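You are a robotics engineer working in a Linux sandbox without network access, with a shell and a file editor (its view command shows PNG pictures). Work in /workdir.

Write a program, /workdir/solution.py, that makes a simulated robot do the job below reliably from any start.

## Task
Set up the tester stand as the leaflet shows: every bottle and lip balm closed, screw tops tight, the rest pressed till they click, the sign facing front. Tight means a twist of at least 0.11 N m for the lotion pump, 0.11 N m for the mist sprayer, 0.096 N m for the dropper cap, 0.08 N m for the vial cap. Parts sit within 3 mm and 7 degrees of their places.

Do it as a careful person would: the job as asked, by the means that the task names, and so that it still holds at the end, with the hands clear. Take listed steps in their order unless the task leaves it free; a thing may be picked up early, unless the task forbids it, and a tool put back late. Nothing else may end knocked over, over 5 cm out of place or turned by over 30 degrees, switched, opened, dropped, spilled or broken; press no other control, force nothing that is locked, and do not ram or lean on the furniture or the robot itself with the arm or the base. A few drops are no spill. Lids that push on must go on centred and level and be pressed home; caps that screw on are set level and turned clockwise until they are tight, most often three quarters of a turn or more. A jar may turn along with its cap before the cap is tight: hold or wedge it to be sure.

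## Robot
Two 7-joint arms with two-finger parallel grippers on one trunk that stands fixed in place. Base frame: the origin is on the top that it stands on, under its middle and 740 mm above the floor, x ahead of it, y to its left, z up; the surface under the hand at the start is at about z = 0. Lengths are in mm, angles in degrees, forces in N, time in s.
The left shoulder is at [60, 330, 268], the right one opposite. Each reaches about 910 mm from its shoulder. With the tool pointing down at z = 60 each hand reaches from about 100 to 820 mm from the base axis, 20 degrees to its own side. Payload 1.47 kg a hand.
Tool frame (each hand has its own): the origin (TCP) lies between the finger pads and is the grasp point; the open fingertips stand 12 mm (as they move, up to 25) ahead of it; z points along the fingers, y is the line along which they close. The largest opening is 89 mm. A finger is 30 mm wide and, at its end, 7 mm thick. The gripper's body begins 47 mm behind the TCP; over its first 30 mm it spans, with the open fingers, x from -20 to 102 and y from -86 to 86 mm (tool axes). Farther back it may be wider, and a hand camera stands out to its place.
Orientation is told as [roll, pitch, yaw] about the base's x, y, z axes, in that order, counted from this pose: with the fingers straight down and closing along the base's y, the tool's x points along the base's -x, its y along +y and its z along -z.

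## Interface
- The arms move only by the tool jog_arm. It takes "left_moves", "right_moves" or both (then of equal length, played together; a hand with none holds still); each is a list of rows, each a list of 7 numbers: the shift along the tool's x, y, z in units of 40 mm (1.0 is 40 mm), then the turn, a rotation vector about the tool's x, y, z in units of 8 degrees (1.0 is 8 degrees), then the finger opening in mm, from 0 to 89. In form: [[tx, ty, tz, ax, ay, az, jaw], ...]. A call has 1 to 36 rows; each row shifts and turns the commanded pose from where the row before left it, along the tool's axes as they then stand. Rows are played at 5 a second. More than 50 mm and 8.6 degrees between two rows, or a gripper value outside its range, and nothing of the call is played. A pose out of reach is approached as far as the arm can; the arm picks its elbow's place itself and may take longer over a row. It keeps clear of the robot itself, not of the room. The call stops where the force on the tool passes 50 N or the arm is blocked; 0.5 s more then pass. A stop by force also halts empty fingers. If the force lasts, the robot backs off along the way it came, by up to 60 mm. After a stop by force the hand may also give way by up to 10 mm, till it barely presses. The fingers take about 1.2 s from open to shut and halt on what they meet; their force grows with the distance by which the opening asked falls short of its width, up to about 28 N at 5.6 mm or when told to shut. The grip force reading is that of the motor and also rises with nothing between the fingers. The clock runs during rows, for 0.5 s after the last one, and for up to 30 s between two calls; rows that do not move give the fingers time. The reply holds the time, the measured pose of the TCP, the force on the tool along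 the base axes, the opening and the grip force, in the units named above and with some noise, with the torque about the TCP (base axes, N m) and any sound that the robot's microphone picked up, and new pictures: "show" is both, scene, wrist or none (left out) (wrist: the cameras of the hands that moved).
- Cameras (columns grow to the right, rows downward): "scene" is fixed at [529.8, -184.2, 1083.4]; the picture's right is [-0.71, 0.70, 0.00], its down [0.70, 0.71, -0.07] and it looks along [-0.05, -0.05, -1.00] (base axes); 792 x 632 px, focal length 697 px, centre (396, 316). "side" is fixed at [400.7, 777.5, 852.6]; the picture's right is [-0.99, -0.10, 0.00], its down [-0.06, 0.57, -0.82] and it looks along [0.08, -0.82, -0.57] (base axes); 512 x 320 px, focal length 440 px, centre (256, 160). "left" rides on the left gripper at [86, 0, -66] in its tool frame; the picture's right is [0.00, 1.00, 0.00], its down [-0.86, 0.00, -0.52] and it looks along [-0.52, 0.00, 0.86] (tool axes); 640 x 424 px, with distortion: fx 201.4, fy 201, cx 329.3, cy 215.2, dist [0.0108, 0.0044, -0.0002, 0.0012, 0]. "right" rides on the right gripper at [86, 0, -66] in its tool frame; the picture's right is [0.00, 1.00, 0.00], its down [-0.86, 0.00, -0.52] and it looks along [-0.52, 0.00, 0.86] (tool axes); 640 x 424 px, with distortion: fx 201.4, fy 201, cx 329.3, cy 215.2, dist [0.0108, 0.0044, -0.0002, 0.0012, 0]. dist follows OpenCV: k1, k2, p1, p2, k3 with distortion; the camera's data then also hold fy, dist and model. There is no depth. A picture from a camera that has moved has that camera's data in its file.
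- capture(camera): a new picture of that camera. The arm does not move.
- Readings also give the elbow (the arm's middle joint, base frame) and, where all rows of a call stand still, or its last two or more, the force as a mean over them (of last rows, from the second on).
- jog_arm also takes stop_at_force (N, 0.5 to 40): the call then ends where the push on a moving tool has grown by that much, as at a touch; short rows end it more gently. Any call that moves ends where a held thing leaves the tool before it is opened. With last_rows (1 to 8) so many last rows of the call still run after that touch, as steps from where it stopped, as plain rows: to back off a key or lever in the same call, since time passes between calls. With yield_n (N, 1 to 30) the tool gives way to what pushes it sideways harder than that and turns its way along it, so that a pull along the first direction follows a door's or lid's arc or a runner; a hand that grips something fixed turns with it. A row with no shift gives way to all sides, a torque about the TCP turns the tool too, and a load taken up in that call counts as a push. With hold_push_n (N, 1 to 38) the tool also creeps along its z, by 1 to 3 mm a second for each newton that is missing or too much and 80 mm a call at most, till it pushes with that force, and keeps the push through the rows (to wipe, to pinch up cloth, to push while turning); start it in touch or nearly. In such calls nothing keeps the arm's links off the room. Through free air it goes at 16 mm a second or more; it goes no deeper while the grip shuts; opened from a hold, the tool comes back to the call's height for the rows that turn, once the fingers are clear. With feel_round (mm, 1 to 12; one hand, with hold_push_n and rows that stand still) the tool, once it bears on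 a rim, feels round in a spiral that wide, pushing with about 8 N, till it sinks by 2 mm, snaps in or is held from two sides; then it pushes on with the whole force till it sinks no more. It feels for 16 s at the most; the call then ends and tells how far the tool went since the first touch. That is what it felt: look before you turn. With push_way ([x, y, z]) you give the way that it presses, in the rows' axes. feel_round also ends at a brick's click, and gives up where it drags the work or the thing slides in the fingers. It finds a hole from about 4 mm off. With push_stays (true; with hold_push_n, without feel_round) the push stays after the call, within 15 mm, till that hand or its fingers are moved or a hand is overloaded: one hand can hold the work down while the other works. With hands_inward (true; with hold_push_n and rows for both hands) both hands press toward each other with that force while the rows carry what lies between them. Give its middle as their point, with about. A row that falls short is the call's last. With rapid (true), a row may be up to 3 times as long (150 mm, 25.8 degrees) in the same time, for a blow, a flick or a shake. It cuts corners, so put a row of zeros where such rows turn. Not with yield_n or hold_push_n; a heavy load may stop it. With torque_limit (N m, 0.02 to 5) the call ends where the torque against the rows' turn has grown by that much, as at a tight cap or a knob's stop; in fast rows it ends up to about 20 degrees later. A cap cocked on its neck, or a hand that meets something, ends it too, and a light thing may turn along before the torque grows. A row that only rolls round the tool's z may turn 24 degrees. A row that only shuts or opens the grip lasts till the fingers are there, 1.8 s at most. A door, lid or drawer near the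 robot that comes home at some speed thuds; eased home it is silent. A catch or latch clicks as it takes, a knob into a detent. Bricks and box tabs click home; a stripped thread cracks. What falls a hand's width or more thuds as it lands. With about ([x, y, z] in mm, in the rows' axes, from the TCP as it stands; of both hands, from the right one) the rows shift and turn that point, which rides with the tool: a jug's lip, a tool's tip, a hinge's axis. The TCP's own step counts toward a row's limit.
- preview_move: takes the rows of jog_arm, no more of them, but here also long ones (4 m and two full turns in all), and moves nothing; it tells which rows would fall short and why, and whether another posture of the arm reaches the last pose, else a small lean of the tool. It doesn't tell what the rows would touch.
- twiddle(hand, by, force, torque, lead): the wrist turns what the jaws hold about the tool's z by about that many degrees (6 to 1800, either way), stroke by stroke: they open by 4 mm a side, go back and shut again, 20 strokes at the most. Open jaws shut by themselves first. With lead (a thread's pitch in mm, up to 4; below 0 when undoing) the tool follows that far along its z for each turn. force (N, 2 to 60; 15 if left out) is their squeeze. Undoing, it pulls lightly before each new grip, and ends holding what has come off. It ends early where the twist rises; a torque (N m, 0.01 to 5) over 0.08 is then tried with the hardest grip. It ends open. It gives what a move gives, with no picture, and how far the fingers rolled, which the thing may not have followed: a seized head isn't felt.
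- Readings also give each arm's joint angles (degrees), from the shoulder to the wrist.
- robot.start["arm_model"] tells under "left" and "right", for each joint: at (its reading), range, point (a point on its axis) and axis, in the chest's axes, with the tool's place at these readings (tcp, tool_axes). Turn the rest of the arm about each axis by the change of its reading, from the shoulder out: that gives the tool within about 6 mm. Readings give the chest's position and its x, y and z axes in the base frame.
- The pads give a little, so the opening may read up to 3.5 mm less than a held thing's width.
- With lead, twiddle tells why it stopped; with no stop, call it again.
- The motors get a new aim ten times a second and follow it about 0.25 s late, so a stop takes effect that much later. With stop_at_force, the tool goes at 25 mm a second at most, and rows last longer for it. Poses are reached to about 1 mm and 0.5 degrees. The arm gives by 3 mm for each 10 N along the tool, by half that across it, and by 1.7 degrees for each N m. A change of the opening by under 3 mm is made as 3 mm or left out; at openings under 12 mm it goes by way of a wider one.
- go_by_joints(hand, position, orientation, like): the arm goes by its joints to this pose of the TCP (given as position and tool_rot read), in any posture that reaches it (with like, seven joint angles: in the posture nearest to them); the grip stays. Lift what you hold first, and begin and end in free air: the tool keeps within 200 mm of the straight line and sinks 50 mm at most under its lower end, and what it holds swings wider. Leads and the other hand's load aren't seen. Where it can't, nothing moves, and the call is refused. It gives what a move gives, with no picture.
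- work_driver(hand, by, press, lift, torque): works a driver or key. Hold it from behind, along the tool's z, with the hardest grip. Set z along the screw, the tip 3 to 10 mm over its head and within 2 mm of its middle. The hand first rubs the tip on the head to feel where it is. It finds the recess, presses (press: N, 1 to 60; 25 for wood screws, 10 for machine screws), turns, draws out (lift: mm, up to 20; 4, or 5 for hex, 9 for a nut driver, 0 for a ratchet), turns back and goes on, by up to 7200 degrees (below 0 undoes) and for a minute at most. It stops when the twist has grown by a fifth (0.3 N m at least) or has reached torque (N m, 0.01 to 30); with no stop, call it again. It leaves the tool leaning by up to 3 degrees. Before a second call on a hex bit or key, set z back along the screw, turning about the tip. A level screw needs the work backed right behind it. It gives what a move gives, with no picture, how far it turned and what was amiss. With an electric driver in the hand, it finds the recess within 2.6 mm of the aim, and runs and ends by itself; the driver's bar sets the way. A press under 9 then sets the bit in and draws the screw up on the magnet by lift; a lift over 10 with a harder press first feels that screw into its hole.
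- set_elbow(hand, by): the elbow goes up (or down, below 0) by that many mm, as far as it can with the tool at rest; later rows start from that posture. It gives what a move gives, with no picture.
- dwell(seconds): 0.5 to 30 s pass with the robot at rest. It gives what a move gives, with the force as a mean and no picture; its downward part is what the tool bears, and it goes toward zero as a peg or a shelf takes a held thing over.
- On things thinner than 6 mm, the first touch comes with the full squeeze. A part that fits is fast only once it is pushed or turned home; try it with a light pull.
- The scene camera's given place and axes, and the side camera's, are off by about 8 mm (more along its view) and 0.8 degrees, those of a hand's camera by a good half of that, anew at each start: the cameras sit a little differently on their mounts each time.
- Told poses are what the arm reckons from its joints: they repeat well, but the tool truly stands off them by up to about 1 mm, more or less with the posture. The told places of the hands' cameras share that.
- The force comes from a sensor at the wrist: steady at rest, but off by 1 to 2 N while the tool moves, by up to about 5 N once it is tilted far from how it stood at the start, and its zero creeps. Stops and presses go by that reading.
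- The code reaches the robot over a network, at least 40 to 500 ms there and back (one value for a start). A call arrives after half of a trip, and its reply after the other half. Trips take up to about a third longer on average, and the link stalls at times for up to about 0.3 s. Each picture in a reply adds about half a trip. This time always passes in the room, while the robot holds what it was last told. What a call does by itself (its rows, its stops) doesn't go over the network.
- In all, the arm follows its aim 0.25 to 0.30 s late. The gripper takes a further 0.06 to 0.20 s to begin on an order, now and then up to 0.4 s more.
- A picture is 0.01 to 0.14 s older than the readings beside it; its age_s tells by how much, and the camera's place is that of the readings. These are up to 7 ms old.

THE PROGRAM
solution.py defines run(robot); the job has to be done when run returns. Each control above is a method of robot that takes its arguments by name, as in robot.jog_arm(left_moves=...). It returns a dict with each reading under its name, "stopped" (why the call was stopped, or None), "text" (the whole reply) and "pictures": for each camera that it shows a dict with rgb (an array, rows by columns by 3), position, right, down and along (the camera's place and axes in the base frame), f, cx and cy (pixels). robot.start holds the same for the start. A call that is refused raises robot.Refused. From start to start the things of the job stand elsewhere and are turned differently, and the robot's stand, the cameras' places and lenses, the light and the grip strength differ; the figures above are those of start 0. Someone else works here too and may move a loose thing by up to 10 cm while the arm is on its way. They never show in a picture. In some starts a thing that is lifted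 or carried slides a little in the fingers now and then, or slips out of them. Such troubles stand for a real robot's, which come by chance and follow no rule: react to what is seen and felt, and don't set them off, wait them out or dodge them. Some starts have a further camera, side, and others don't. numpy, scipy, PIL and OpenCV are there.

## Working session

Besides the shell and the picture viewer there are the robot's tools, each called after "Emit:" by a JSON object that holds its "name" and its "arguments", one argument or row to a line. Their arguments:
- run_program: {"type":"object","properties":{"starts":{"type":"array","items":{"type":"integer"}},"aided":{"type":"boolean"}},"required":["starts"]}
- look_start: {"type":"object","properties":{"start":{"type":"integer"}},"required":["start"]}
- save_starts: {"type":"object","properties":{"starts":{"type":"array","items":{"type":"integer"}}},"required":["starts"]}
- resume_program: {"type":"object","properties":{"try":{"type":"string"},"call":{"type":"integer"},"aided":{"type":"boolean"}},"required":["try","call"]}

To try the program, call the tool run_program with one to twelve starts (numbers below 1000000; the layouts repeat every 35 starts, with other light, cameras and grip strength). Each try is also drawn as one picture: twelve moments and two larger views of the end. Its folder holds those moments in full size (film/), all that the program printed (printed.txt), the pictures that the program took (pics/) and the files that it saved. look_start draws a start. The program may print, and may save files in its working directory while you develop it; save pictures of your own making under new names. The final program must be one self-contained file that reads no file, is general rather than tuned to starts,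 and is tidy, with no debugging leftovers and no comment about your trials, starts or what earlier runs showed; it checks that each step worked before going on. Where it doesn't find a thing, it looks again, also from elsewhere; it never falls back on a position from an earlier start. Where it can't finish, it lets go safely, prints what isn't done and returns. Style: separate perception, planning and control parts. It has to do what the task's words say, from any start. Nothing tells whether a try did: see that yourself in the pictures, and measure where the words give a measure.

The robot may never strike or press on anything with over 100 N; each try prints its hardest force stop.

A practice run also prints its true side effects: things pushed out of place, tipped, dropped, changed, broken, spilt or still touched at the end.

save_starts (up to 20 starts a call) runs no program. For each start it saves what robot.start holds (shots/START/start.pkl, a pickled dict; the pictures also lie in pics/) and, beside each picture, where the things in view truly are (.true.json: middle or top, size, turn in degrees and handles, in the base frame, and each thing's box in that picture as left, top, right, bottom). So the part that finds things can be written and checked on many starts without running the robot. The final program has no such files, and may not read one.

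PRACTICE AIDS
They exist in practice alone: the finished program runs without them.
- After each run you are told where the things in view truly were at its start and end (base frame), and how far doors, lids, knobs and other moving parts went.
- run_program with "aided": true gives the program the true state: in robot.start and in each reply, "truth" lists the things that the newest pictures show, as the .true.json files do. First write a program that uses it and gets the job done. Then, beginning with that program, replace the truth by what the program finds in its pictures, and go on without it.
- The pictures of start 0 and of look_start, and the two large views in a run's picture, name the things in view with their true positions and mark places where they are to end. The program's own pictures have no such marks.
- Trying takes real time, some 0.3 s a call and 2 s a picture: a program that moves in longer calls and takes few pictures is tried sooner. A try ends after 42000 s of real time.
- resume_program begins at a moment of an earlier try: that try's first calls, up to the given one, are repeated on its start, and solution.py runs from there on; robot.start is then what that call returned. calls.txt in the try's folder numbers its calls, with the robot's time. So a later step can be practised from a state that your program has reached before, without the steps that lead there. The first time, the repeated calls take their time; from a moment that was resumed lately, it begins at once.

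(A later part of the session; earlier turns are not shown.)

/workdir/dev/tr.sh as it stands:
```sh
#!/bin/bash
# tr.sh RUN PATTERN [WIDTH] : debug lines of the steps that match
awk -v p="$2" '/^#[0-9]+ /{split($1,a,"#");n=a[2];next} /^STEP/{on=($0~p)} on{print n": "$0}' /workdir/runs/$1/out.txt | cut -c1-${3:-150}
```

Emit:
{"name": "run_program", "arguments": {
  "starts": [35,38,40,41,42,44,45,46,48,52]
}}

```text
start 35: the program ran to its end; ended at 1720 s after 1038 calls; force stops 0; side effects: none; picture: runs/036_start35/film.png
truly, at the start (base frame, mm): lotion bottle middle [591.0, -527.0, 53.0], turned 135.0 degrees; mist bottle middle [640.0, -576.0, 48.0], turned 135.0 degrees; serum bottle middle [683.0, -618.0, 40.0], turned 135.0 degrees; scent vial middle [615.0, -215.0, 40.0], turned 170.0 degrees; lip balm tube middle [682.0, -350.0, 38.0], turned 8.0 degrees; lip balm tube middle [753.0, -531.0, 38.0], turned -63.0 degrees; lip balm tube middle [737.0, -584.0, 38.0], turned -96.0 degrees; lip balm tube middle [627.0, -259.0, 38.0], turned -117.0 degrees; header sign middle [432.0, -417.0, 63.0], turned 135.0 degrees; lotion pump middle [358.0, -106.0, 22.0], turned -116.0 degrees; wide clear cover middle [436.0, -153.0, 22.0], turned 108.0 degrees; mist sprayer middle [274.0, -218.0, 60.0], turned 135.0 degrees; slim clear cover middle [156.0, -156.0, 11.0], turned -116.0 degrees; dropper cap middle [350.0, -261.0, 20.0], turned -123.0 degrees; roller insert middle [279.0, -16.0, 8.0], turned -61.0 degrees; vial cap middle [339.0, -51.0, 19.0], turned 75.0 degrees
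truly, at the end (base frame, mm): lotion bottle middle [570.0, -409.0, 79.0], turned 119.0 degrees; mist bottle middle [522.0, -361.0, 74.0], turned 126.0 degrees; serum bottle middle [477.0, -315.0, 66.0], turned 166.0 degrees; scent vial middle [435.0, -274.0, 66.0], turned 129.0 degrees; lip balm tube middle [612.0, -364.0, 46.0], turned -2.0 degrees; lip balm tube middle [569.0, -322.0, 46.0], turned -173.0 degrees; lip balm tube middle [527.0, -280.0, 46.0], turned 175.0 degrees; lip balm tube middle [485.0, -238.0, 46.0], turned -107.0 degrees; header sign middle [475.0, -376.0, 89.0], turned 135.0 degrees; lotion pump middle [570.0, -409.0, 97.0], turned 135.0 degrees; wide clear cover middle [570.0, -409.0, 141.0], turned 67.0 degrees; mist sprayer middle [522.0, -361.0, 92.0], turned 146.0 degrees; slim clear cover middle [522.0, -361.0, 131.0], turned -99.0 degrees; dropper cap middle [477.0, -315.0, 85.0], turned -33.0 degrees; roller insert middle [435.0, -274.0, 101.0], turned 59.0 degrees; vial cap middle [435.0, -274.0, 101.0], turned 56.0 degrees
Trouble: the slim cover is held upside down.
The stand is set up.
CPU 192 WALL 3088 calls 1038

start 38: the program ran to its end; ended at 2360 s after 1155 calls; force stops 0; side effects: none; picture: runs/036_start38/film.png
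truly, at the start (base frame, mm): lotion bottle middle [591.0, -513.0, 53.0], turned 64.0 degrees; mist bottle middle [640.0, -576.0, 48.0], turned 135.0 degrees; serum bottle middle [683.0, -618.0, 40.0], turned 135.0 degrees; scent vial middle [680.0, -287.0, 40.0], turned -40.0 degrees; lip balm tube middle [785.0, -490.0, 38.0], turned 141.0 degrees; lip balm tube middle [509.0, -505.0, 38.0], turned 83.0 degrees; lip balm tube middle [784.0, -541.0, 38.0], turned -19.0 degrees; lip balm tube middle [798.0, -400.0, 38.0], turned 156.0 degrees; header sign middle [432.0, -417.0, 63.0], turned 135.0 degrees; lotion pump middle [151.0, -186.0, 14.0], turned -84.0 degrees; wide clear cover middle [312.0, -244.0, 22.0], turned 58.0 degrees; mist sprayer middle [274.0, -218.0, 60.0], turned 135.0 degrees; slim clear cover middle [337.0, -19.0, 19.0], turned 95.0 degrees; dropper cap middle [456.0, -68.0, 20.0], turned -17.0 degrees; roller insert middle [236.0, -191.0, 16.0], turned 40.0 degrees; vial cap middle [250.0, -304.0, 11.0], turned 3.0 degrees
truly, at the end (base frame, mm): lotion bottle middle [570.0, -409.0, 79.0], turned 42.0 degrees; mist bottle middle [523.0, -361.0, 74.0], turned 125.0 degrees; serum bottle middle [477.0, -315.0, 66.0], turned 176.0 degrees; scent vial middle [437.0, -274.0, 66.0], turned -64.0 degrees; lip balm tube middle [612.0, -365.0, 46.0], turned 51.0 degrees; lip balm tube middle [569.0, -322.0, 46.0], turned 45.0 degrees; lip balm tube middle [527.0, -281.0, 46.0], turned -169.0 degrees; lip balm tube middle [485.0, -238.0, 46.0], turned -164.0 degrees; header sign middle [475.0, -375.0, 89.0], turned 135.0 degrees; lotion pump middle [570.0, -409.0, 97.0], turned 50.0 degrees; wide clear cover middle [570.0, -409.0, 141.0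], turned -173.0 degrees; mist sprayer middle [523.0, -361.0, 92.0], turned 35.0 degrees; slim clear cover middle [523.0, -361.0, 131.0], turned 84.0 degrees; dropper cap middle [477.0, -315.0, 85.0], turned -168.0 degrees; roller insert middle [437.0, -274.0, 101.0], turned -72.0 degrees; vial cap middle [437.0, -274.0, 101.0], turned 62.0 degrees
Trouble: the lotion pump is no longer as it was.
Trouble: the right arm was stopped on its way (stopped (right hand): the held thing left the tool; the commanded pose is now the measured one).
Putting down: the roller insert slipped out of the fingers.
Trouble: the right arm was stopped on its way (stopped (right hand): the held thing left the tool; the commanded pose is now the measured one).
Putting down: the yellow tube slipped out of the fingers.
The stand is set up.
CPU 213 WALL 3624 calls 1155

start 40: the program ran to its end; ended at 1727 s after 1032 calls; force stops 0; side effects: none; picture: runs/036_start40/film.png
truly, at the start (base frame, mm): lotion bottle middle [591.0, -527.0, 53.0], turned 135.0 degrees; mist bottle middle [640.0, -576.0, 48.0], turned 135.0 degrees; serum bottle middle [693.0, -611.0, 40.0], turned 14.0 degrees; scent vial middle [834.0, -571.0, 10.0], turned -131.0 degrees; lip balm tube middle [798.0, -442.0, 38.0], turned 29.0 degrees; lip balm tube middle [620.0, -652.0, 30.0], turned 87.0 degrees; lip balm tube middle [767.0, -612.0, 30.0], turned 140.0 degrees; lip balm tube middle [716.0, -358.0, 38.0], turned -141.0 degrees; header sign middle [432.0, -417.0, 63.0], turned 135.0 degrees; lotion pump middle [307.0, -41.0, 13.0], turned 80.0 degrees; wide clear cover middle [195.0, -84.0, 14.0], turned -169.0 degrees; mist sprayer middle [274.0, -218.0, 60.0], turned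 135.0 degrees; slim clear cover middle [377.0, -31.0, 19.0], turned -31.0 degrees; dropper cap middle [297.0, -296.0, 20.0], turned 16.0 degrees; roller insert middle [212.0, -139.0, 15.0], turned -61.0 degrees; vial cap middle [270.0, -172.0, 19.0], turned -121.0 degrees
truly, at the end (base frame, mm): lotion bottle middle [570.0, -409.0, 79.0], turned 119.0 degrees; mist bottle middle [521.0, -361.0, 74.0], turned 115.0 degrees; serum bottle middle [477.0, -315.0, 66.0], turned 22.0 degrees; scent vial middle [436.0, -275.0, 66.0], turned 94.0 degrees; lip balm tube middle [611.0, -365.0, 46.0], turned -61.0 degrees; lip balm tube middle [569.0, -322.0, 46.0], turned 78.0 degrees; lip balm tube middle [526.0, -280.0, 46.0], turned 50.0 degrees; lip balm tube middle [484.0, -237.0, 46.0], turned -150.0 degrees; header sign middle [475.0, -375.0, 89.0], turned 135.0 degrees; lotion pump middle [570.0, -409.0, 97.0], turned 105.0 degrees; wide clear cover middle [570.0, -409.0, 141.0], turned 123.0 degrees; mist sprayer middle [521.0, -361.0, 92.0], turned 144.0 degrees; slim clear cover middle [521.0, -361.0, 131.0], turned 108.0 degrees; dropper cap middle [477.0, -315.0, 85.0], turned 63.0 degrees; roller insert middle [436.0, -275.0, 101.0], turned 102.0 degrees; vial cap middle [436.0, -275.0, 101.0], turned -27.0 degrees
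Trouble: there is no room for the fingers at the roller insert.
The stand is set up.
CPU 232 WALL 3024 calls 1032

start 41: the program ran to its end; ended at 1746 s after 1025 calls; force stops 0; side effects: none; picture: runs/036_start41/film.png
truly, at the start (base frame, mm): lotion bottle middle [591.0, -527.0, 53.0], turned 135.0 degrees; mist bottle middle [640.0, -576.0, 48.0], turned 135.0 degrees; serum bottle middle [686.0, -635.0, 40.0], turned 148.0 degrees; scent vial middle [512.0, -175.0, 40.0], turned 5.0 degrees; lip balm tube middle [794.0, -483.0, 38.0], turned 51.0 degrees; lip balm tube middle [496.0, -561.0, 8.0], turned 130.0 degrees; lip balm tube middle [442.0, -499.0, 8.0], turned 132.0 degrees; lip balm tube middle [620.0, -274.0, 38.0], turned 169.0 degrees; header sign middle [432.0, -417.0, 63.0], turned 135.0 degrees; lotion pump middle [243.0, -18.0, 13.0], turned 131.0 degrees; wide clear cover middle [467.0, -66.0, 22.0], turned 116.0 degrees; mist sprayer middle [274.0, -218.0, 60.0], turned 135.0 degrees; slim clear cover middle [399.0, -167.0, 19.0], turned 62.0 degrees; dropper cap middle [248.0, -59.0, 11.0], turned 120.0 degrees; roller insert middle [175.0, -97.0, 8.0], turned 92.0 degrees; vial cap middle [229.0, -287.0, 11.0], turned 88.0 degrees
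truly, at the end (base frame, mm): lotion bottle middle [569.0, -409.0, 79.0], turned 138.0 degrees; mist bottle middle [523.0, -361.0, 74.0], turned 112.0 degrees; serum bottle middle [476.0, -315.0, 66.0], turned 172.0 degrees; scent vial middle [436.0, -275.0, 66.0], turned -39.0 degrees; lip balm tube middle [611.0, -365.0, 46.0], turned -50.0 degrees; lip balm tube middle [569.0, -322.0, 46.0], turned 135.0 degrees; lip balm tube middle [527.0, -280.0, 46.0], turned 170.0 degrees; lip balm tube middle [484.0, -238.0, 46.0], turned -172.0 degrees; header sign middle [474.0, -375.0, 89.0], turned 135.0 degrees; lotion pump middle [569.0, -409.0, 97.0], turned 173.0 degrees; wide clear cover middle [569.0, -409.0, 141.0], turned 55.0 degrees; mist sprayer middle [523.0, -361.0, 92.0], turned 163.0 degrees; slim clear cover middle [523.0, -361.0, 131.0], turned 82.0 degrees; dropper cap middle [476.0, -315.0, 85.0], turned -167.0 degrees; roller insert middle [436.0, -275.0, 101.0], turned 93.0 degrees; vial cap middle [436.0, -275.0, 101.0], turned 110.0 degrees
The stand is set up.
CPU 157 WALL 3039 calls 1025

start 42: the program ran to its end; ended at 1920 s after 1109 calls; force stops 0; side effects: none; picture: runs/036_start42/film.png
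truly, at the start (base frame, mm): lotion bottle middle [575.0, -507.0, 53.0], turned -43.0 degrees; mist bottle middle [640.0, -576.0, 48.0], turned 135.0 degrees; serum bottle middle [702.0, -653.0, 40.0], turned 178.0 degrees; scent vial middle [756.0, -402.0, 40.0], turned 96.0 degrees; lip balm tube middle [712.0, -333.0, 38.0], turned -75.0 degrees; lip balm tube middle [453.0, -177.0, 38.0], turned 161.0 degrees; lip balm tube middle [825.0, -472.0, 38.0], turned 19.0 degrees; lip balm tube middle [776.0, -546.0, 38.0], turned -160.0 degrees; header sign middle [432.0, -417.0, 63.0], turned 135.0 degrees; lotion pump middle [395.0, -221.0, 22.0], turned -111.0 degrees; wide clear cover middle [354.0, 11.0, 22.0], turned 140.0 degrees; mist sprayer middle [274.0, -218.0, 60.0], turned 135.0 degrees; slim clear cover middle [294.0, -254.0, 19.0], turned -29.0 degrees; dropper cap middle [203.0, -245.0, 12.0], turned 176.0 degrees; roller insert middle [261.0, -318.0, 8.0], turned -116.0 degrees; vial cap middle [254.0, -135.0, 19.0], turned 150.0 degrees
truly, at the end (base frame, mm): lotion bottle middle [571.0, -410.0, 79.0], turned -52.0 degrees; mist bottle middle [522.0, -362.0, 74.0], turned 120.0 degrees; serum bottle middle [477.0, -317.0, 66.0], turned 40.0 degrees; scent vial middle [436.0, -276.0, 66.0], turned 52.0 degrees; lip balm tube middle [612.0, -365.0, 46.0], turned -134.0 degrees; lip balm tube middle [569.0, -323.0, 46.0], turned 71.0 degrees; lip balm tube middle [527.0, -281.0, 46.0], turned -131.0 degrees; lip balm tube middle [484.0, -239.0, 46.0], turned 91.0 degrees; header sign middle [475.0, -376.0, 89.0], turned 135.0 degrees; lotion pump middle [571.0, -410.0, 97.0], turned 117.0 degrees; wide clear cover middle [571.0, -410.0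, 141.0], turned 61.0 degrees; mist sprayer middle [522.0, -362.0, 92.0], turned 147.0 degrees; slim clear cover middle [522.0, -362.0, 131.0], turned 58.0 degrees; dropper cap middle [477.0, -317.0, 85.0], turned -109.0 degrees; roller insert middle [436.0, -276.0, 101.0], turned -160.0 degrees; vial cap middle [436.0, -276.0, 101.0], turned 130.0 degrees
Trouble: the serum bottle does not go into its place.
The stand is set up.
CPU 242 WALL 3359 calls 1109

start 44: the program ran to its end; ended at 2177 s after 1062 calls; force stops 0; side effects: none; picture: runs/036_start44/film.png
truly, at the start (base frame, mm): lotion bottle middle [591.0, -527.0, 53.0], turned 135.0 degrees; mist bottle middle [668.0, -627.0, 48.0], turned -70.0 degrees; serum bottle middle [710.0, -667.0, 32.0], turned -167.0 degrees; scent vial middle [564.0, -222.0, 40.0], turned 28.0 degrees; lip balm tube middle [801.0, -486.0, 38.0], turned -154.0 degrees; lip balm tube middle [751.0, -587.0, 38.0], turned -81.0 degrees; lip balm tube middle [705.0, -593.0, 38.0], turned -126.0 degrees; lip balm tube middle [756.0, -497.0, 38.0], turned 139.0 degrees; header sign middle [432.0, -417.0, 63.0], turned 135.0 degrees; lotion pump middle [345.0, -248.0, 22.0], turned 179.0 degrees; wide clear cover middle [230.0, -51.0, 14.0], turned -107.0 degrees; mist sprayer middle [274.0, -218.0, 60.0], turned 135.0 degrees; slim clear cover middle [256.0, -117.0, 19.0], turned -117.0 degrees; dropper cap middle [330.0, 16.0, 12.0], turned 173.0 degrees; roller insert middle [363.0, -208.0, 16.0], turned 159.0 degrees; vial cap middle [402.0, -63.0, 19.0], turned -132.0 degrees
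truly, at the end (base frame, mm): lotion bottle middle [571.0, -409.0, 79.0], turned 114.0 degrees; mist bottle middle [522.0, -360.0, 74.0], turned -39.0 degrees; serum bottle middle [477.0, -316.0, 66.0], turned -158.0 degrees; scent vial middle [437.0, -275.0, 66.0], turned -8.0 degrees; lip balm tube middle [612.0, -365.0, 46.0], turned 65.0 degrees; lip balm tube middle [569.0, -323.0, 46.0], turned 125.0 degrees; lip balm tube middle [527.0, -280.0, 46.0], turned -147.0 degrees; lip balm tube middle [484.0, -238.0, 46.0], turned 173.0 degrees; header sign middle [475.0, -375.0, 89.0], turned 135.0 degrees; lotion pump middle [571.0, -409.0, 97.0], turned 57.0 degrees; wide clear cover middle [571.0, -409.0, 141.0], turned 153.0 degrees; mist sprayer middle [522.0, -360.0, 92.0], turned 169.0 degrees; slim clear cover middle [522.0, -360.0, 131.0], turned 81.0 degrees; dropper cap middle [477.0, -316.0, 85.0], turned -54.0 degrees; roller insert middle [437.0, -275.0, 101.0], turned 41.0 degrees; vial cap middle [437.0, -275.0, 101.0], turned 62.0 degrees
Trouble: the yellow tube found nothing to rest on.
Trouble: the sign does not go into its place.
The stand is set up.
CPU 165 WALL 3581 calls 1062

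start 45: the program ran to its end; ended at 2137 s after 1091 calls; force stops 0; side effects: none; picture: runs/036_start45/film.png
truly, at the start (base frame, mm): lotion bottle middle [591.0, -527.0, 53.0], turned 135.0 degrees; mist bottle middle [640.0, -576.0, 48.0], turned 135.0 degrees; serum bottle middle [683.0, -618.0, 40.0], turned 135.0 degrees; scent vial middle [659.0, -661.0, 40.0], turned 64.0 degrees; lip balm tube middle [692.0, -377.0, 38.0], turned -51.0 degrees; lip balm tube middle [551.0, -197.0, 38.0], turned -22.0 degrees; lip balm tube middle [794.0, -517.0, 38.0], turned -25.0 degrees; lip balm tube middle [695.0, -452.0, 38.0], turned -104.0 degrees; header sign middle [432.0, -417.0, 63.0], turned 135.0 degrees; lotion pump middle [440.0, -115.0, 22.0], turned 0.0 degrees; wide clear cover middle [401.0, -81.0, 22.0], turned 158.0 degrees; mist sprayer middle [274.0, -218.0, 60.0], turned 135.0 degrees; slim clear cover middle [396.0, -10.0, 19.0], turned -75.0 degrees; dropper cap middle [294.0, -301.0, 20.0], turned 127.0 degrees; roller insert middle [172.0, -207.0, 8.0], turned 31.0 degrees; vial cap middle [333.0, 54.0, 11.0], turned -165.0 degrees
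truly, at the end (base frame, mm): lotion bottle middle [570.0, -409.0, 79.0], turned 141.0 degrees; mist bottle middle [523.0, -361.0, 74.0], turned 165.0 degrees; serum bottle middle [477.0, -316.0, 66.0], turned 151.0 degrees; scent vial middle [437.0, -275.0, 66.0], turned 45.0 degrees; lip balm tube middle [611.0, -365.0, 46.0], turned -119.0 degrees; lip balm tube middle [569.0, -322.0, 46.0], turned -72.0 degrees; lip balm tube middle [527.0, -280.0, 46.0], turned -155.0 degrees; lip balm tube middle [484.0, -237.0, 46.0], turned -93.0 degrees; header sign middle [474.0, -374.0, 89.0], turned 135.0 degrees; lotion pump middle [570.0, -409.0, 97.0], turned 121.0 degrees; wide clear cover middle [570.0, -409.0, 141.0], turned 88.0 degrees; mist sprayer middle [523.0, -361.0, 92.0], turned 141.0 degrees; slim clear cover middle [523.0, -361.0, 131.0], turned 72.0 degrees; dropper cap middle [477.0, -316.0, 85.0], turned 166.0 degrees; roller insert middle [437.0, -275.0, 101.0], turned -39.0 degrees; vial cap middle [437.0, -275.0, 101.0], turned 94.0 degrees
Trouble: the fingers did not get down to the dropper cap (stopped in row 5 (right hand): the force on the tool changed by as much as was asked; the commanded pose now lies on the row's line, as far along as the tool got).
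Trouble: the fingers did not get down to the dropper cap (stopped in row 3 (right hand): the force on the tool changed by as much as was asked; the commanded pose now lies on the row's line, as far along as the tool got).
Trouble: the fingers closed to 0 mm where the roller insert should be.
The stand is set up.
CPU 277 WALL 3401 calls 1091

start 46: the program ran to its end; ended at 1659 s after 996 calls; force stops 0; side effects: none; picture: runs/036_start46/film.png
truly, at the start (base frame, mm): lotion bottle middle [591.0, -527.0, 53.0], turned 135.0 degrees; mist bottle middle [650.0, -560.0, 48.0], turned -140.0 degrees; serum bottle middle [683.0, -618.0, 40.0], turned 135.0 degrees; scent vial middle [590.0, -594.0, 40.0], turned -132.0 degrees; lip balm tube middle [765.0, -453.0, 38.0], turned 106.0 degrees; lip balm tube middle [750.0, -552.0, 38.0], turned -164.0 degrees; lip balm tube middle [625.0, -654.0, 30.0], turned 10.0 degrees; lip balm tube middle [617.0, -263.0, 38.0], turned -161.0 degrees; header sign middle [432.0, -417.0, 63.0], turned 135.0 degrees; lotion pump middle [239.0, -266.0, 22.0], turned -143.0 degrees; wide clear cover middle [164.0, -109.0, 14.0], turned 179.0 degrees; mist sprayer middle [274.0, -218.0, 60.0], turned 135.0 degrees; slim clear cover middle [214.0, -207.0, 19.0], turned 40.0 degrees; dropper cap middle [312.0, -159.0, 20.0], turned -172.0 degrees; roller insert middle [453.0, -130.0, 16.0], turned 76.0 degrees; vial cap middle [423.0, -86.0, 19.0], turned -96.0 degrees
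truly, at the end (base frame, mm): lotion bottle middle [570.0, -408.0, 79.0], turned 137.0 degrees; mist bottle middle [522.0, -361.0, 74.0], turned -101.0 degrees; serum bottle middle [477.0, -315.0, 66.0], turned 152.0 degrees; scent vial middle [436.0, -274.0, 66.0], turned -115.0 degrees; lip balm tube middle [611.0, -365.0, 46.0], turned 16.0 degrees; lip balm tube middle [569.0, -322.0, 46.0], turned 96.0 degrees; lip balm tube middle [526.0, -280.0, 46.0], turned 30.0 degrees; lip balm tube middle [485.0, -238.0, 46.0], turned 138.0 degrees; header sign middle [474.0, -375.0, 89.0], turned 135.0 degrees; lotion pump middle [570.0, -408.0, 97.0], turned 118.0 degrees; wide clear cover middle [570.0, -408.0, 141.0], turned 30.0 degrees; mist sprayer middle [522.0, -361.0, 92.0], turned 72.0 degrees; slim clear cover middle [522.0, -361.0, 131.0], turned 84.0 degrees; dropper cap middle [477.0, -315.0, 85.0], turned 55.0 degrees; roller insert middle [436.0, -274.0, 101.0], turned 44.0 degrees; vial cap middle [436.0, -274.0, 101.0], turned 85.0 degrees
The stand is set up.
CPU 191 WALL 2959 calls 996

start 48: the program ran to its end; ended at 1942 s after 986 calls; force stops 0; side effects: none; picture: runs/036_start48/film.png
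truly, at the start (base frame, mm): lotion bottle middle [591.0, -527.0, 53.0], turned 135.0 degrees; mist bottle middle [640.0, -576.0, 48.0], turned 135.0 degrees; serum bottle middle [683.0, -618.0, 40.0], turned 135.0 degrees; scent vial middle [796.0, -553.0, 40.0], turned 118.0 degrees; lip balm tube middle [597.0, -602.0, 38.0], turned -155.0 degrees; lip balm tube middle [808.0, -483.0, 38.0], turned 4.0 degrees; lip balm tube middle [630.0, -289.0, 38.0], turned -120.0 degrees; lip balm tube middle [610.0, -224.0, 38.0], turned -43.0 degrees; header sign middle [432.0, -417.0, 63.0], turned 135.0 degrees; lotion pump middle [155.0, -179.0, 14.0], turned 52.0 degrees; wide clear cover middle [339.0, -172.0, 22.0], turned -22.0 degrees; mist sprayer middle [274.0, -218.0, 60.0], turned 135.0 degrees; slim clear cover middle [246.0, -42.0, 11.0], turned -150.0 degrees; dropper cap middle [350.0, -30.0, 20.0], turned 44.0 degrees; roller insert middle [348.0, -219.0, 16.0], turned 69.0 degrees; vial cap middle [385.0, -111.0, 19.0], turned 110.0 degrees
truly, at the end (base frame, mm): lotion bottle middle [570.0, -409.0, 79.0], turned 143.0 degrees; mist bottle middle [522.0, -362.0, 74.0], turned 110.0 degrees; serum bottle middle [477.0, -317.0, 66.0], turned 140.0 degrees; scent vial middle [436.0, -276.0, 66.0], turned 72.0 degrees; lip balm tube middle [612.0, -365.0, 46.0], turned -145.0 degrees; lip balm tube middle [570.0, -323.0, 46.0], turned -96.0 degrees; lip balm tube middle [527.0, -281.0, 46.0], turned 170.0 degrees; lip balm tube middle [485.0, -238.0, 46.0], turned -33.0 degrees; header sign middle [475.0, -376.0, 89.0], turned 135.0 degrees; lotion pump middle [570.0, -409.0, 97.0], turned 86.0 degrees; wide clear cover middle [570.0, -409.0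, 141.0], turned -84.0 degrees; mist sprayer middle [522.0, -362.0, 92.0], turned 169.0 degrees; slim clear cover middle [522.0, -362.0, 131.0], turned 70.0 degrees; dropper cap middle [477.0, -317.0, 85.0], turned -22.0 degrees; roller insert middle [436.0, -276.0, 101.0], turned 49.0 degrees; vial cap middle [436.0, -276.0, 101.0], turned 77.0 degrees
The stand is set up.
CPU 173 WALL 3160 calls 986

start 52: the program ran to its end; ended at 2115 s after 1047 calls; force stops 0; side effects: none; picture: runs/036_start52/film.png
truly, at the start (base frame, mm): lotion bottle middle [590.0, -527.0, 53.0], turned 135.0 degrees; mist bottle middle [640.0, -576.0, 48.0], turned 135.0 degrees; serum bottle middle [696.0, -645.0, 40.0], turned -122.0 degrees; scent vial middle [732.0, -330.0, 40.0], turned 81.0 degrees; lip balm tube middle [793.0, -448.0, 38.0], turned 53.0 degrees; lip balm tube middle [780.0, -596.0, 30.0], turned -75.0 degrees; lip balm tube middle [515.0, -509.0, 38.0], turned 96.0 degrees; lip balm tube middle [660.0, -513.0, 38.0], turned -6.0 degrees; header sign middle [431.0, -417.0, 63.0], turned 135.0 degrees; lotion pump middle [361.0, 20.0, 22.0], turned 123.0 degrees; wide clear cover middle [222.0, -231.0, 22.0], turned -4.0 degrees; mist sprayer middle [274.0, -218.0, 60.0], turned 135.0 degrees; slim clear cover middle [215.0, -100.0, 11.0], turned -163.0 degrees; dropper cap middle [390.0, -185.0, 20.0], turned -115.0 degrees; roller insert middle [332.0, -22.0, 16.0], turned -153.0 degrees; vial cap middle [239.0, -291.0, 11.0], turned 136.0 degrees
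truly, at the end (base frame, mm): lotion bottle middle [570.0, -409.0, 79.0], turned 140.0 degrees; mist bottle middle [522.0, -360.0, 74.0], turned 116.0 degrees; serum bottle middle [477.0, -315.0, 66.0], turned 170.0 degrees; scent vial middle [436.0, -274.0, 66.0], turned 60.0 degrees; lip balm tube middle [612.0, -365.0, 46.0], turned -37.0 degrees; lip balm tube middle [569.0, -323.0, 46.0], turned -164.0 degrees; lip balm tube middle [527.0, -280.0, 46.0], turned 176.0 degrees; lip balm tube middle [484.0, -239.0, 46.0], turned 14.0 degrees; header sign middle [475.0, -375.0, 89.0], turned 135.0 degrees; lotion pump middle [570.0, -409.0, 97.0], turned 102.0 degrees; wide clear cover middle [570.0, -409.0, 141.0], turned -2.0 degrees; mist sprayer middle [522.0, -360.0, 92.0], turned 144.0 degrees; slim clear cover middle [522.0, -360.0, 131.0], turned 72.0 degrees; dropper cap middle [477.0, -315.0, 85.0], turned 165.0 degrees; roller insert middle [436.0, -274.0, 101.0], turned 58.0 degrees; vial cap middle [436.0, -274.0, 101.0], turned 111.0 degrees
The stand is set up.
CPU 207 WALL 3326 calls 1047
```

```bash
cd /workdir/dev; ./tr.sh 036_start44 "sign" 200; ./tr.sh 036_start44 "yellow tube" 200;  ./tr.sh 036_start42 "serum" 160; grep -h "^TIP" ../runs/036_*/out.txt | cut -c1-120 | grep -v FAILED
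```

```text
952: STEP sign
959: LOCATE sign set() [ -0.5 119.6 105.4] [-0.1  0.4  0. ] h-1 t0
959: PLAN sign 2.4 right span4 [ -0.3   0.3 110.1] (-180, 0, 22, 2.0) (-180, 0, 22, 0.5)
962: SIGHT sign 0.97 0.95 n62 d0.52 [-0.   0.7  0. ]
964: SIGHT sign 0.91 0.90 n105 d0.51 [ 0.2 -0.1  0. ]
969: HOLD 0.96 n82 d0.59 [0.3 0.4 0. ] 0.1
971: HOLD 1.00 n54 d0.93 [-0.  -0.2 -0.3] 0.1
975: HOLD 0.91 n159 d0.92 [-0.1  0.1  0.1] 0.1
975: WAYUP False
975: STAND 0.79 [ 0.8  0.7 -0.1]
979: TIP 0.0 -3.0 -1.0 True [-1.7  0.1  7.1] [-1.7 -0.2  9.7]
980: INSERT sign gap 7.0 foot 40.3 [ 1.8 -1.1]
980: TIP FAILED 0.0 [-2.1 -0.7  7. ] [-2.1 -0.9  7. ]
985: TIP -1.5 -5.0 -2.0 True [-2.2 -1.7  7.5] [-2.3 -1.3 14. ]
985: TIP FAILED -1.5 [-2.2 -1.7  7.5] [-2.3 -1.3 14. ]
990: TIP 1.5 -7.0 -1.8 True [-2.5  1.2  7.9] [-2.6  1.3 14.7]
990: TIP FAILED 1.5 [-2.5  1.2  7.9] [-2.6  1.3 14.7]
995: TIP -3.0 -9.0 -3.4 True [-3.1 -3.   8.4] [-3.2 -2.9 13.1]
995: TIP FAILED -3.0 [-3.1 -3.   8.4] [-3.2 -2.9 13.1]
1000: TIP 3.0 -11.0 -4.0 True [-3.8  2.4  8.9] [-3.9  2.8 15.4]
1000: TIP FAILED 3.0 [-3.8  2.4  8.9] [-3.9  2.8 15.4]
1005: TIP 0.0 -13.0 -4.3 True [-3.7 -0.1  9. ] [-4.1  0.3 20.6]
1005: TIP FAILED 0.0 [-3.7 -0.1  9. ] [-4.1  0.3 20.6]
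1010: TIP -1.5 -15.0 -4.7 True [-4.1 -1.7  9.2] [-4.3 -1.3 18.4]
1010: TIP FAILED -1.5 [-4.1 -1.7  9.2] [-4.3 -1.3 18.4]
1015: TIP 1.5 -17.0 -4.8 True [-4.4  1.5  9.5] [-4.5  1.6 16.3]
1015: TIP FAILED 1.5 [-4.4  1.5  9.5] [-4.5  1.6 16.3]
1018: TIP FAILED -4.5 [ 6.1 -5.  24.8] [ 5.7 -5.6 36. ]
1021: TIP FAILED 4.5 [ 6.2  4.2 24. ] [ 5.8  4.9 35.6]
1022: Trouble: the sign does not go into its place.
1025: HOLD 0.82 n66 d0.98 [ 0.  -0.5  0.1] 0.0
1028: STEP sign
1035: LOCATE sign set() [  2.1 112.2 105.9] [  2.9   7.9 -24.2] h44 t1
1035: PLAN sign 2.6 right span4 [ -3.    1.8 114.5] (-180, 0, 22, 1.7) (-180, 0, 22, 0.7)
1038: SIGHT sign 0.98 0.98 n57 d0.63 [0.2 0.9 0. ]
1040: SIGHT sign 0.90 0.84 n103 d0.38 [ 0.3 -0.3  0.1]
1045: HOLD 1.00 n78 d0.51 [0.2 0.2 0. ] 0.3
1047: HOLD 1.00 n90 d0.53 [-0.1  0.2 -0.1] 0.2
1051: HOLD 0.99 n149 d0.52 [ 0.  -0.3  0.1] 0.1
1051: WAYUP False
1051: STAND 0.81 [ 0.5 -0.1 -0. ]
1055: TIP 0.0 -3.0 -1.7 False [-2.5  0.5  4.5] [-2.5  0.8  4.5]
1056: INSERT sign gap 0.9 foot 34.1 [ 0.8 -0.1]
1061: SEATED sign 0.94 n62 d0.66 [0.4 0.2 0. ] [-0.2 60.1 34. ]
1061: LEAN 0.0
1062: The stand is set up.
1062: CPU 165 WALL 3581 calls 1062
632: STEP yellow tube
638: LOCATE yellow tube set() [-345.6   13.5   43.8] [-0.4  0.8  0.1] h-169 t0
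638: PLAN yellow tube 4.1 right span17 [-15.1  -0.   48.5] (-125, 25, 35, 0.6) (-255, 25, 35, 2.3)
641: SIGHT yellow tube 0.77 0.77 n91 d0.42 [ 0.7  0.4 -0. ]
643: SIGHT yellow tube 0.73 0.70 n135 d0.42 [ 0.1 -0.4 -0. ]
648: HOLD 0.76 n139 d0.60 [-0.1  0.5  0. ] 0.6
652: HOLD 0.58 n144 d0.69 [-0.  -0.4  0.1] 0.2
656: HOLD 0.79 n272 d0.64 [-1.4 -0.1  2.9] 0.8
656: WAYUP False
656: STAND 0.86 [ 0.8 -0.3  0.1]
659: Trouble: the yellow tube found nothing to rest on.
664: HOLD 0.69 n137 d0.66 [0. 0. 0.] 0.2
668: STEP yellow tube
674: LOCATE yellow tube set() [-346.1   13.8   43.7] [-0.3 -1.4  3.7] h163 t0
674: PLAN yellow tube 4.6 right span17 [ 9.2 -0.  49.1] (45, -15, 35, 1.5) (-95, -15, 35, 2.5)
678: SIGHT yellow tube 0.73 0.75 n135 d0.53 [-1.3 -0.2 -0.1]
680: SIGHT yellow tube 0.72 0.78 n152 d0.48 [-0.3  0.2 -0.4]
685: HOLD 0.77 n172 d0.53 [-0.3 -0.2  0. ] 0.7
689: HOLD 0.85 n164 d0.30 [-0.1  0.2 -0. ] 0.3
693: HOLD 0.74 n332 d0.29 [-0.1 -0.1 -0.2] 0.1
693: WAYUP False
693: STAND 0.70 [-0.4  0.7  0.2]
696: INSERT yellow tube gap 0.2 foot 16.0 [0.4 0. ]
699: SEATED yellow tube 0.67 n79 d0.52 [-0.3 -0.8  0. ] [-30.4 -42.8  16. ]
84: STEP serum bottle
90: LOCATE serum bottle set() [-357.1   96.4   35.7] [ 1.2  5.3 -0. ] h-91 t0
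90: PLAN serum bottle 4.0 right span28 [ 3.1  0.1 50.6] (-15, -5, 46, 2.2) (5, -5, 46, 1.5)
93: SIGHT serum bottle 0.63 0.69 n110 d0.55 [ 3.7 -5.3  0.1]
95: SIGHT serum bottle 0.65 0.60 n159 d0.47 [ 0. -0.  0.]
100: HOLD 0.63 n139 d0.58 [-0.   0.1 -0.2] 0.1
103: HOLD 0.91 n140 d0.52 [ 0.  -0.1  0.6] 4.1
107: HOLD 0.80 n281 d0.34 [ 0.2 -0.2  0.2] 0.3
107: WAYUP False
107: STAND 0.84 [ 0.5 -0.1 -0.4]
110: INSERT serum bottle gap 7.4 foot 40.3 [ 0.4 -0.7]
111: HOLD 0.82 n137 d0.35 [0.1 0.  0.4] 0.1
114: INSERT serum bottle gap 7.2 foot 40.0 [-0.1 -0.1]
117: INSERT serum bottle gap 7.5 foot 40.3 [ 0.3 -0.1]
120: INSERT serum bottle gap 7.3 foot 40.1 [1.  0.8]
123: INSERT serum bottle gap 7.3 foot 40.1 [ 0.1 -0.2]
126: INSERT serum bottle gap 7.2 foot 40.0 [ 0.8 -0.1]
129: INSERT serum bottle gap 7.2 foot 40.0 [0.2 0.3]
132: INSERT serum bottle gap 7.6 foot 40.4 [ 0.9 -0.1]
135: INSERT serum bottle gap 7.5 foot 40.3 [-0.4  0.2]
138: INSERT serum bottle gap 7.5 foot 40.3 [-0.2  0.5]
141: INSERT serum bottle gap 7.6 foot 40.4 [-0.2 -0.6]
144: INSERT serum bottle gap 7.2 foot 40.0 [-0.3 -0.3]
147: INSERT serum bottle gap 6.9 foot 39.7 [0.2 0.5]
150: INSERT serum bottle gap 7.4 foot 40.2 [0.9 0.6]
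153: INSERT serum bottle gap 7.4 foot 40.2 [0.5 0.5]
156: INSERT serum bottle gap 7.7 foot 40.5 [1.  0.1]
159: INSERT serum bottle gap 7.4 foot 40.2 [0.4 0.1]
162: INSERT serum bottle gap 7.4 foot 40.2 [ 1.1 -0.4]
165: INSERT serum bottle gap 7.6 foot 40.4 [ 0.6 -0.7]
168: INSERT serum bottle gap 7.8 foot 40.6 [ 0.1 -0.9]
171: INSERT serum bottle gap 7.5 foot 40.3 [ 0.9 -0.2]
174: INSERT serum bottle gap 7.0 foot 39.8 [ 1.1 -0.3]
177: INSERT serum bottle gap 7.1 foot 39.9 [-0.3 -0.7]
180: INSERT serum bottle gap 6.8 foot 39.6 [0.1 0.1]
183: INSERT serum bottle gap 6.8 foot 39.6 [ 0.1 -0.2]
186: INSERT serum bottle gap 7.2 foot 40.0 [-0.1 -0.8]
189: INSERT serum bottle gap 7.6 foot 40.4 [1.  0.4]
192: INSERT serum bottle gap 7.5 foot 40.3 [-0.2 -0.2]
195: INSERT serum bottle gap 7.3 foot 40.1 [-0.1 -0.2]
195: Trouble: the serum bottle does not go into its place.
199: HOLD 0.82 n139 d0.35 [ 0.  -0.  -0.6] 0.2
203: STEP serum bottle
211: LOCATE serum bottle set() [265.3 -62.6  42.9] [-5.8  2.4  7. ] h34 t0
211: PLAN serum bottle 1.1 right span28 [-0.  -0.  49.3] (-15, 0, 46, 0.5) (-35, 0, 46, 0.6)
214: SIGHT serum bottle 0.90 0.89 n100 d0.46 [-0.8 -0.4 -0. ]
216: SIGHT serum bottle 0.81 0.83 n156 d0.43 [0.5 0.2 0.1]
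221: HOLD 0.96 n154 d0.52 [-0.5  0.7 -0.4] 0.2
223: HOLD 0.79 n136 d0.35 [ 0.1 -0.3  0.3] 0.3
227: HOLD 0.98 n317 d0.33 [-0.1  0.4 -0.2] 0.3
227: WAYUP False
227: STAND 0.84 [ 0.2 -0.   0.2]
230: INSERT serum bottle gap 0.2 foot 33.3 [-0.4 -0.6]
233: SEATED serum bottle 0.79 n78 d0.51 [-0.7 -0.6  0. ] [40.1 17.3 34. ]
TIP 0.0 -3.0 -0.4 False [-1.1 -0.1  4.9] [-1.1  0.   4.7]
TIP 0.0 -3.0 -0.4 False [-1.3 -0.3  4.4] [-1.3  0.1  4. ]
TIP 0.0 -3.0 0.1 False [-0.8  0.   5. ] [-0.8  0.4  4.9]
TIP 0.0 -3.0 -1.2 False [-2.1 -0.2  5.8] [-2.1  0.   5.6]
TIP 0.0 -3.0 -0.3 False [-0.8 -0.1  4.6] [-0.8  0.2  4.5]
TIP 0.0 -3.0 -1.0 True [-1.7  0.1  7.1] [-1.7 -0.2  9.7]
TIP -1.5 -5.0 -2.0 True [-2.2 -1.7  7.5] [-2.3 -1.3 14. ]
TIP 1.5 -7.0 -1.8 True [-2.5  1.2  7.9] [-2.6  1.3 14.7]
TIP -3.0 -9.0 -3.4 True [-3.1 -3.   8.4] [-3.2 -2.9 13.1]
TIP 3.0 -11.0 -4.0 True [-3.8  2.4  8.9] [-3.9  2.8 15.4]
TIP 0.0 -13.0 -4.3 True [-3.7 -0.1  9. ] [-4.1  0.3 20.6]
TIP -1.5 -15.0 -4.7 True [-4.1 -1.7  9.2] [-4.3 -1.3 18.4]
TIP 1.5 -17.0 -4.8 True [-4.4  1.5  9.5] [-4.5  1.6 16.3]
TIP 0.0 -3.0 -1.7 False [-2.5  0.5  4.5] [-2.5  0.8  4.5]
TIP 0.0 -3.0 -3.1 False [-3.2  0.3  5.2] [-3.2  0.5  5.1]
TIP 0.0 -3.0 0.0 False [-1.1 -0.2  5. ] [-1.1  0.2  5.2]
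TIP 0.0 -3.0 0.0 False [-0.9  0.5  5.1] [-0.9  0.3  4.1]
TIP 0.0 -3.0 -0.0 False [-0.9 -0.4  4.9] [-0.9 -0.2  5.2]
```

```bash
cd /workdir/dev; ls ../runs/036_start35 ../runs/036_start35/film; for f in ../runs/036_*/out.txt; do echo $(basename $(dirname $f)) $(grep "^PRESS.* cap" $f | awk '{printf "%s:%s/%s ", $2,$9,$10}') $(grep "^SCREW.*True" $f | awk '{printf "%s:%s ", $2,$4}'); done
```

```text
../runs/036_start35:
calls.txt
film
film.png
out.txt
pics
pics.pkl
printed.txt
solution.py

../runs/036_start35/film:
00_0s.png
01_73s.png
02_115s.png
03_180s.png
04_279s.png
05_391s.png
06_615s.png
07_802s.png
08_990s.png
09_1224s.png
10_1431s.png
11_1720s.png
036_start35 pink:79.7/1 yellow:79.8/1 green:79.8/1 purple:79.8/1 lotion:718 mist:728 dropper:715 vial:745
036_start38 pink:80.1/1 yellow:80.1/1 green:80.3/1 purple:80.2/1 lotion:724 mist:718 dropper:698 vial:733
036_start40 pink:80.2/1 yellow:79.9/1 green:80.1/1 purple:80.1/1 lotion:713 mist:730 dropper:735 vial:741
036_start41 pink:80.2/1 yellow:80.1/1 green:80.1/1 purple:80.1/1 lotion:702 mist:740 dropper:715 vial:744
036_start42 pink:80.8/1 yellow:80.6/1 green:80.6/1 purple:80.4/1 lotion:711 mist:726 dropper:877 vial:733
036_start44 pink:79.4/1 yellow:79.6/1 green:79.7/1 purple:79.8/1 lotion:719 mist:716 dropper:727 vial:741
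036_start45 pink:80.1/1 yellow:80.2/1 green:80.1/1 purple:80.2/1 lotion:714 mist:727 dropper:728 vial:731
036_start46 pink:79.9/1 yellow:80.0/1 green:79.5/1 purple:80.0/1 lotion:723 mist:731 dropper:724 vial:740
036_start48 pink:80.5/1 yellow:80.4/1 green:80.2/1 purple:80.2/1 lotion:718 mist:735 dropper:725 vial:747
036_start52 pink:79.9/1 yellow:79.8/1 green:79.7/1 purple:79.9/1 lotion:717 mist:729 dropper:902 vial:735
```

```bash
cd /workdir/dev; sed -n 1,200p src/d4_judge.py
```

```text
from d3_search import *
# ======================================================================================================================
# PERCEPTION: keeping track of the parts
# ======================================================================================================================

# How far a pose may be off, along and about the part's own axes; the x of a lying part is upright.
STANDING_SPREAD = np.array([3, 3, 0.4, 0.4, 0.4, 0.1])
LYING_SPREAD = np.array([0.4, 3, 3, 6, 0.8, 0.1])
PROPPED_SPREAD = np.array([2, 3, 3, 6, 6, 0.1])
SIGN_SPREAD = np.array([3, 3, 0.4, 1.5, 0.3, 2])
SEATED_SPREAD = np.array([1.5, 1.5, 0.4, 0.7, 0.7, 0.1])
TAKEN_STANDING_SPREAD = np.array([0.7, 1.0, 0.6, 1.2, 0.5, 0.3])
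TAKEN_LYING_SPREAD = np.array([1.0, 1.0, 0.7, 1.2, 1.5, 0.3])
CARRIED_SPREAD = np.array([0.3, 0.6, 1.0, 0.6, 0.4, 0.3])
SLIPPED_SPREAD = np.array([0.5, 0.7, 0.7, 0.7, 1.2, 0.3])
HOLLOW = 0.3                                     # the hollowness that tells an open end from a closed one


def is_lying(pose):
    return abs(pose[2, 2]) < 0.95


def spread_of(kind, pose):
    return SIGN_SPREAD if kind.length else LYING_SPREAD if is_lying(pose) else STANDING_SPREAD


def flipped(kind, pose):
    """The pose of a part that fills the same space the other way round."""
    return along(carry(pose, UP * kind.height), -pose[:3, 2])


def hollowness(views, kind, pose, screens):
    """How much darker a cap's foot looks inside its mouth than around it; None if no view shows that end."""
    pose = fit_part(views, kind, pose, screens, SLIPPED_SPREAD, reaches=(2.0, 1.3)).pose
    bore, found = kind.mouth[1], []
    rim, inside = (carry(pose, ring(radius, 0, 24)) for radius in ((bore + kind.width / 2) / 2 - 0.1, bore - 1.8))
    for view in views:
        seen = view.sees(rim, screens) & view.sees(inside, screens)
        if angle_between(view.eye - pose[:3, 3], -pose[:3, 2]) < 70 and seen.sum() > 10:
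            tones = view.tones().mean(2)
            on_rim, within, side, core = (sample(tones, view.project(points)) for points in (
                rim[seen], inside[seen], carry(pose, kind.skin(3)), carry(pose, ring(bore / 2, 0, 12))))
            found.append(max(np.median(on_rim - within), np.percentile(side, 70) - np.median(core) - 0.4))
    return np.mean(found) if found else None


def lustre(view, kind, pose, level, screens):
    """How bright one end of a clear cover looks, less what its rim is brighter than its inside; NaN if it is hidden."""
    green, radius = view.tones()[..., 1], kind.width / 2
    disc = carry(pose, np.vstack([ring(share * radius, level, 16) for share in (0.3, 0.55, 0.72)]))
    rings = carry(pose, np.array([ring(radius - inward, level, 32) for inward in (0.2, 0.7, 1.2, 3.0)]))
    disc, rings = disc[view.sees(disc, screens)], rings[:, view.sees(rings[1], screens) & view.sees(rings[3], screens)]
    if len(disc) < 13 or rings.shape[1] < 11:
        return np.nan
    tones = sample(green, view.project(rings))
    return np.median(sample(green, view.project(disc))) - np.median(tones[:3].max(0) - tones[3])


def closedness(views, kind, pose, screens, on_end):
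    """How much more a clear cover's top looks closed than its foot.

    The closed end catches the light when the cover is on end; when it lies, that end is the duller one.
    """
    gains = []
    for view in views:
        seen = fit_part([view], kind, pose, screens, SLIPPED_SPREAD, reaches=(2.0, 1.3)).pose
        gains.append(lustre(view, kind, seen, kind.height, screens) - lustre(view, kind, seen, 0.0, screens))
    gains = [gain for gain in gains if np.isfinite(gain)]
    return np.mean(gains or [0.0]) * (1 if on_end else -1)


def wrong_way_round(views, kind, pose, screens, on_end):
    """Whether the views show that a cap or a cover has its mouth at the end that is taken for its top."""
    if kind.clear:
        return closedness(views, kind, pose, screens, on_end) < -0.03
    if not kind.is_cap:
        return False
    foot, top = (hollowness(views, kind, each, screens) for each in (pose, flipped(kind, pose)))
    return (HOLLOW if top is None else top) > (HOLLOW if foot is None else foot)


def on_flank(world, kind, middle, heading, flank):
    """The pose of a part that lies on one of its flanks, with its middle over a point."""
    axis = direction(heading, 90 - flank[0])
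    return along(np.r_[middle[:2], world.ground(middle) + flank[1]] - axis * kind.middle, axis)


def across_mat_edge(world, kind, middle, heading):
    """The poses, with its middle over a point, in which a part lies with one end on the mat and one on the bench."""
    ends = world.ground(middle + np.outer([-kind.middle - 3, kind.height - kind.middle + 3], direction(heading)))
    pitches = np.degrees(np.arcsin((ends[1] - ends[0]) / (kind.height * np.array([1.1, 0.7]))))
    poses = [along(middle - axis * kind.middle, axis) for axis in direction(heading, pitches) if ends[0] != ends[1]]
    return [shifted(pose, UP * (ends.min() - carry(pose, kind.skin(3))[:, 2].min())) for pose in poses]


def fit_resting(views, world, kind, pose, screens):
    """Fits a loose part. One that lies does so on a flank, unless the edges say clearly that it is propped up."""
    if not is_lying(pose):
        return fit_around(views, kind, pose, screens, STANDING_SPREAD, 6)
    middle, axis = carry(pose, UP * kind.middle), pose[:3, 2]
    slides = [(0, 0, z, 0, 0, 0) for z in ((0, -2, 2) if kind.short else (0, -3, 3, -6, 6))]
    fits = [best_fit(views, kind, on_flank(world, kind, middle, azimuth(axis), flank), screens, LYING_SPREAD, slides)
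            for flank in kind.flanks if kind.short or abs(flank[0] - angle_between(axis, UP)) < 25]
    fits += [best_fit(views, kind, bridging, screens, LYING_SPREAD + [0.4, 0, 0, 0, 2, 0], slides[:3])
             for bridging in across_mat_edge(world, kind, middle, azimuth(axis))]
    pitches = [(0, 0, 0, 0, angle, 0) for angle in ((0, -20, 20) if kind.short else (0,))]
    propped = best_fit(views, kind, pose, screens, PROPPED_SPREAD, pitches)
    return max([*fits, replace(propped, share=propped.share - 0.12)], key=lambda fit: fit.share)


def likely_rests(views, world, kind, middle, screens):
    """Of all the ways in which a short part can stand or lie near a point, the few that explain the views best."""
    poses = [on_flank(world, kind, middle, heading, flank) for flank in kind.flanks for heading in range(0, 360, 12)]
    poses += [upright(np.r_[middle[:2], world.ground(middle)])] * kind.stands
    shifts, scores = sheet(-5, 5, -5, 5, 0, 1.25), []
    shifts[:, 2] = world.ground(middle + shifts) - world.ground(middle)
    views = [view for view in views if view.sees(middle[None], screens)[0]]
    for pose in poses:
        outlines = [(view, *part_outline(kind, pose, view.eye, 2.5)) for view in views]
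        scores.append(sum((edge_support(view, carry(pose, points) + shifts[:, None], tangents @ pose[:3, :3].T)
                           for view, points, tangents in outlines), np.zeros(len(shifts))))
    chosen = []
    for i in np.argsort(-np.max(scores, axis=1)):
        if all(angle_between(poses[i][:3, 2], other[:3, 2]) > 25 for other in chosen):
            chosen.append(shifted(poses[i], shifts[scores[i].argmax()]))
    return chosen[:3]


def reconsidered(views, world, kind, fit, screens, margin):
    """The fit of a short part; or that of another way in which it can rest, if that is better by a margin."""
    middle = carry(fit.pose, UP * kind.middle)
    rests = likely_rests(views, world, kind, middle, screens) if kind.short and fit.share < 0.88 - margin else []
    rival = max((fit_resting(views, world, kind, pose, screens) for pose in rests), key=lambda f: f.share, default=fit)
    return rival if rival.share > fit.share + margin else fit


def same_way_round(kind, pose, known):
    """Of the two poses in which a cap or a cover has the same outline, the one that is more like the known pose."""
    return flipped(kind, pose) if (kind.clear or kind.is_cap) and known[:3, 2] @ pose[:3, 2] < -0.5 else pose


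def exact_pose(views, world, sighting):
    """A sighted part's pose from its edges, with the question settled which end is which."""
    kind, screens = sighting.kind, world_screens(world, sighting.kind.name)
    fit = reconsidered(views, world, kind, fit_resting(views, world, kind, sighting.pose, screens), screens, 0.03)
    pose = same_way_round(kind, fit.pose, world.parts.get(kind.name, fit.pose))
    wrong = kind.name not in world.sure and wrong_way_round(views, kind, pose, screens, not is_lying(pose))
    return flipped(kind, pose) if wrong else pose


def tell_covers_apart(views, world):
    """Swaps the two clear covers if the edges say that each has the other's size."""
    screens = world_screens(world, *COVERS)
    shares = {(name, place): fit_resting(views, world, KINDS[name], world.parts[place], screens).share
              for name in COVERS for place in COVERS}
    if shares[COVERS] + shares[COVERS[::-1]] > sum(shares[name, name] for name in COVERS):
        world.swap(*COVERS)


def take_stock(views, world, wanted=(), centre=None, radius=np.inf):
    """Brings the poses of the loose parts up to date, and searches afresh for the wanted ones and the missing ones."""
    loose = [name for name in KINDS if name not in world.seated and name != "sign"]
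    search = Search(views, world, world.others(*loose), centre, radius)
    found, unsure = {}, [name for name in loose if name in world.parts and name not in wanted]
    for _ in range(2):
        for name in unsure:
            sighting = search.climb(KINDS[name], world.middle(name), world.parts[name][:3, 2])
            if sighting.plausible:
                found[name] = sighting
                search.explain(sighting.kind, sighting.pose)
        unsure = [name for name in unsure if name not in found]
    for name in unsure:
        there = search.sighting(KINDS[name], world.middle(name), world.parts[name][:3, 2])
        if there.in_view > 2 and there.score < -0.2 * there.area:
            world.missing.add(name)
    moved_away = {name: sighting for name, sighting in found.items() if sighting.score > 1.5 * sighting.area
                  and np.linalg.norm(sighting.middle - world.middle(name)) > 5}
    fresh = search.find([name for name in loose if name in (*wanted, *world.missing) and name not in found])
    fresh = {name: s for name, s in fresh.items() if name in wanted or s.in_view > 1 and s.score > 1.5 * s.area}
    world.missing = (world.missing | set(wanted)) - {*found, *fresh}
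    world.parts.update({name: sighting.pose for name, sighting in fresh.items() if name not in world.parts})
    for name, sighting in {**moved_away, **fresh}.items():
        world.parts[name] = exact_pose(views, world, sighting)
    if set(COVERS) <= set(fresh):
        tell_covers_apart(views, world)


def sign_pose(views, world):
    """The sign's pose from its edges, about where it was thought to be or where its colours show; or None."""
    guesses = [pose for pose in (world.parts.get("sign"), find_sign(views, world.stand)) if pose is not None]
    fits = [best_fit(views, KINDS["sign"], pose, world_screens(world, "sign"), SIGN_SPREAD,
                     [(0, y, 0, 0, 0, 0) for y in (0, -2.5, 2.5)]) for pose in guesses]
    return max([fit for fit in fits if fit.share > 0.4], key=lambda fit: fit.share, default=Fit(None, 0, 0, 0, 0)).pose


def is_askew(hold):
    """Whether a part is held otherwise than across its axis."""
    return abs(hold[1, 2]) > 0.18
```

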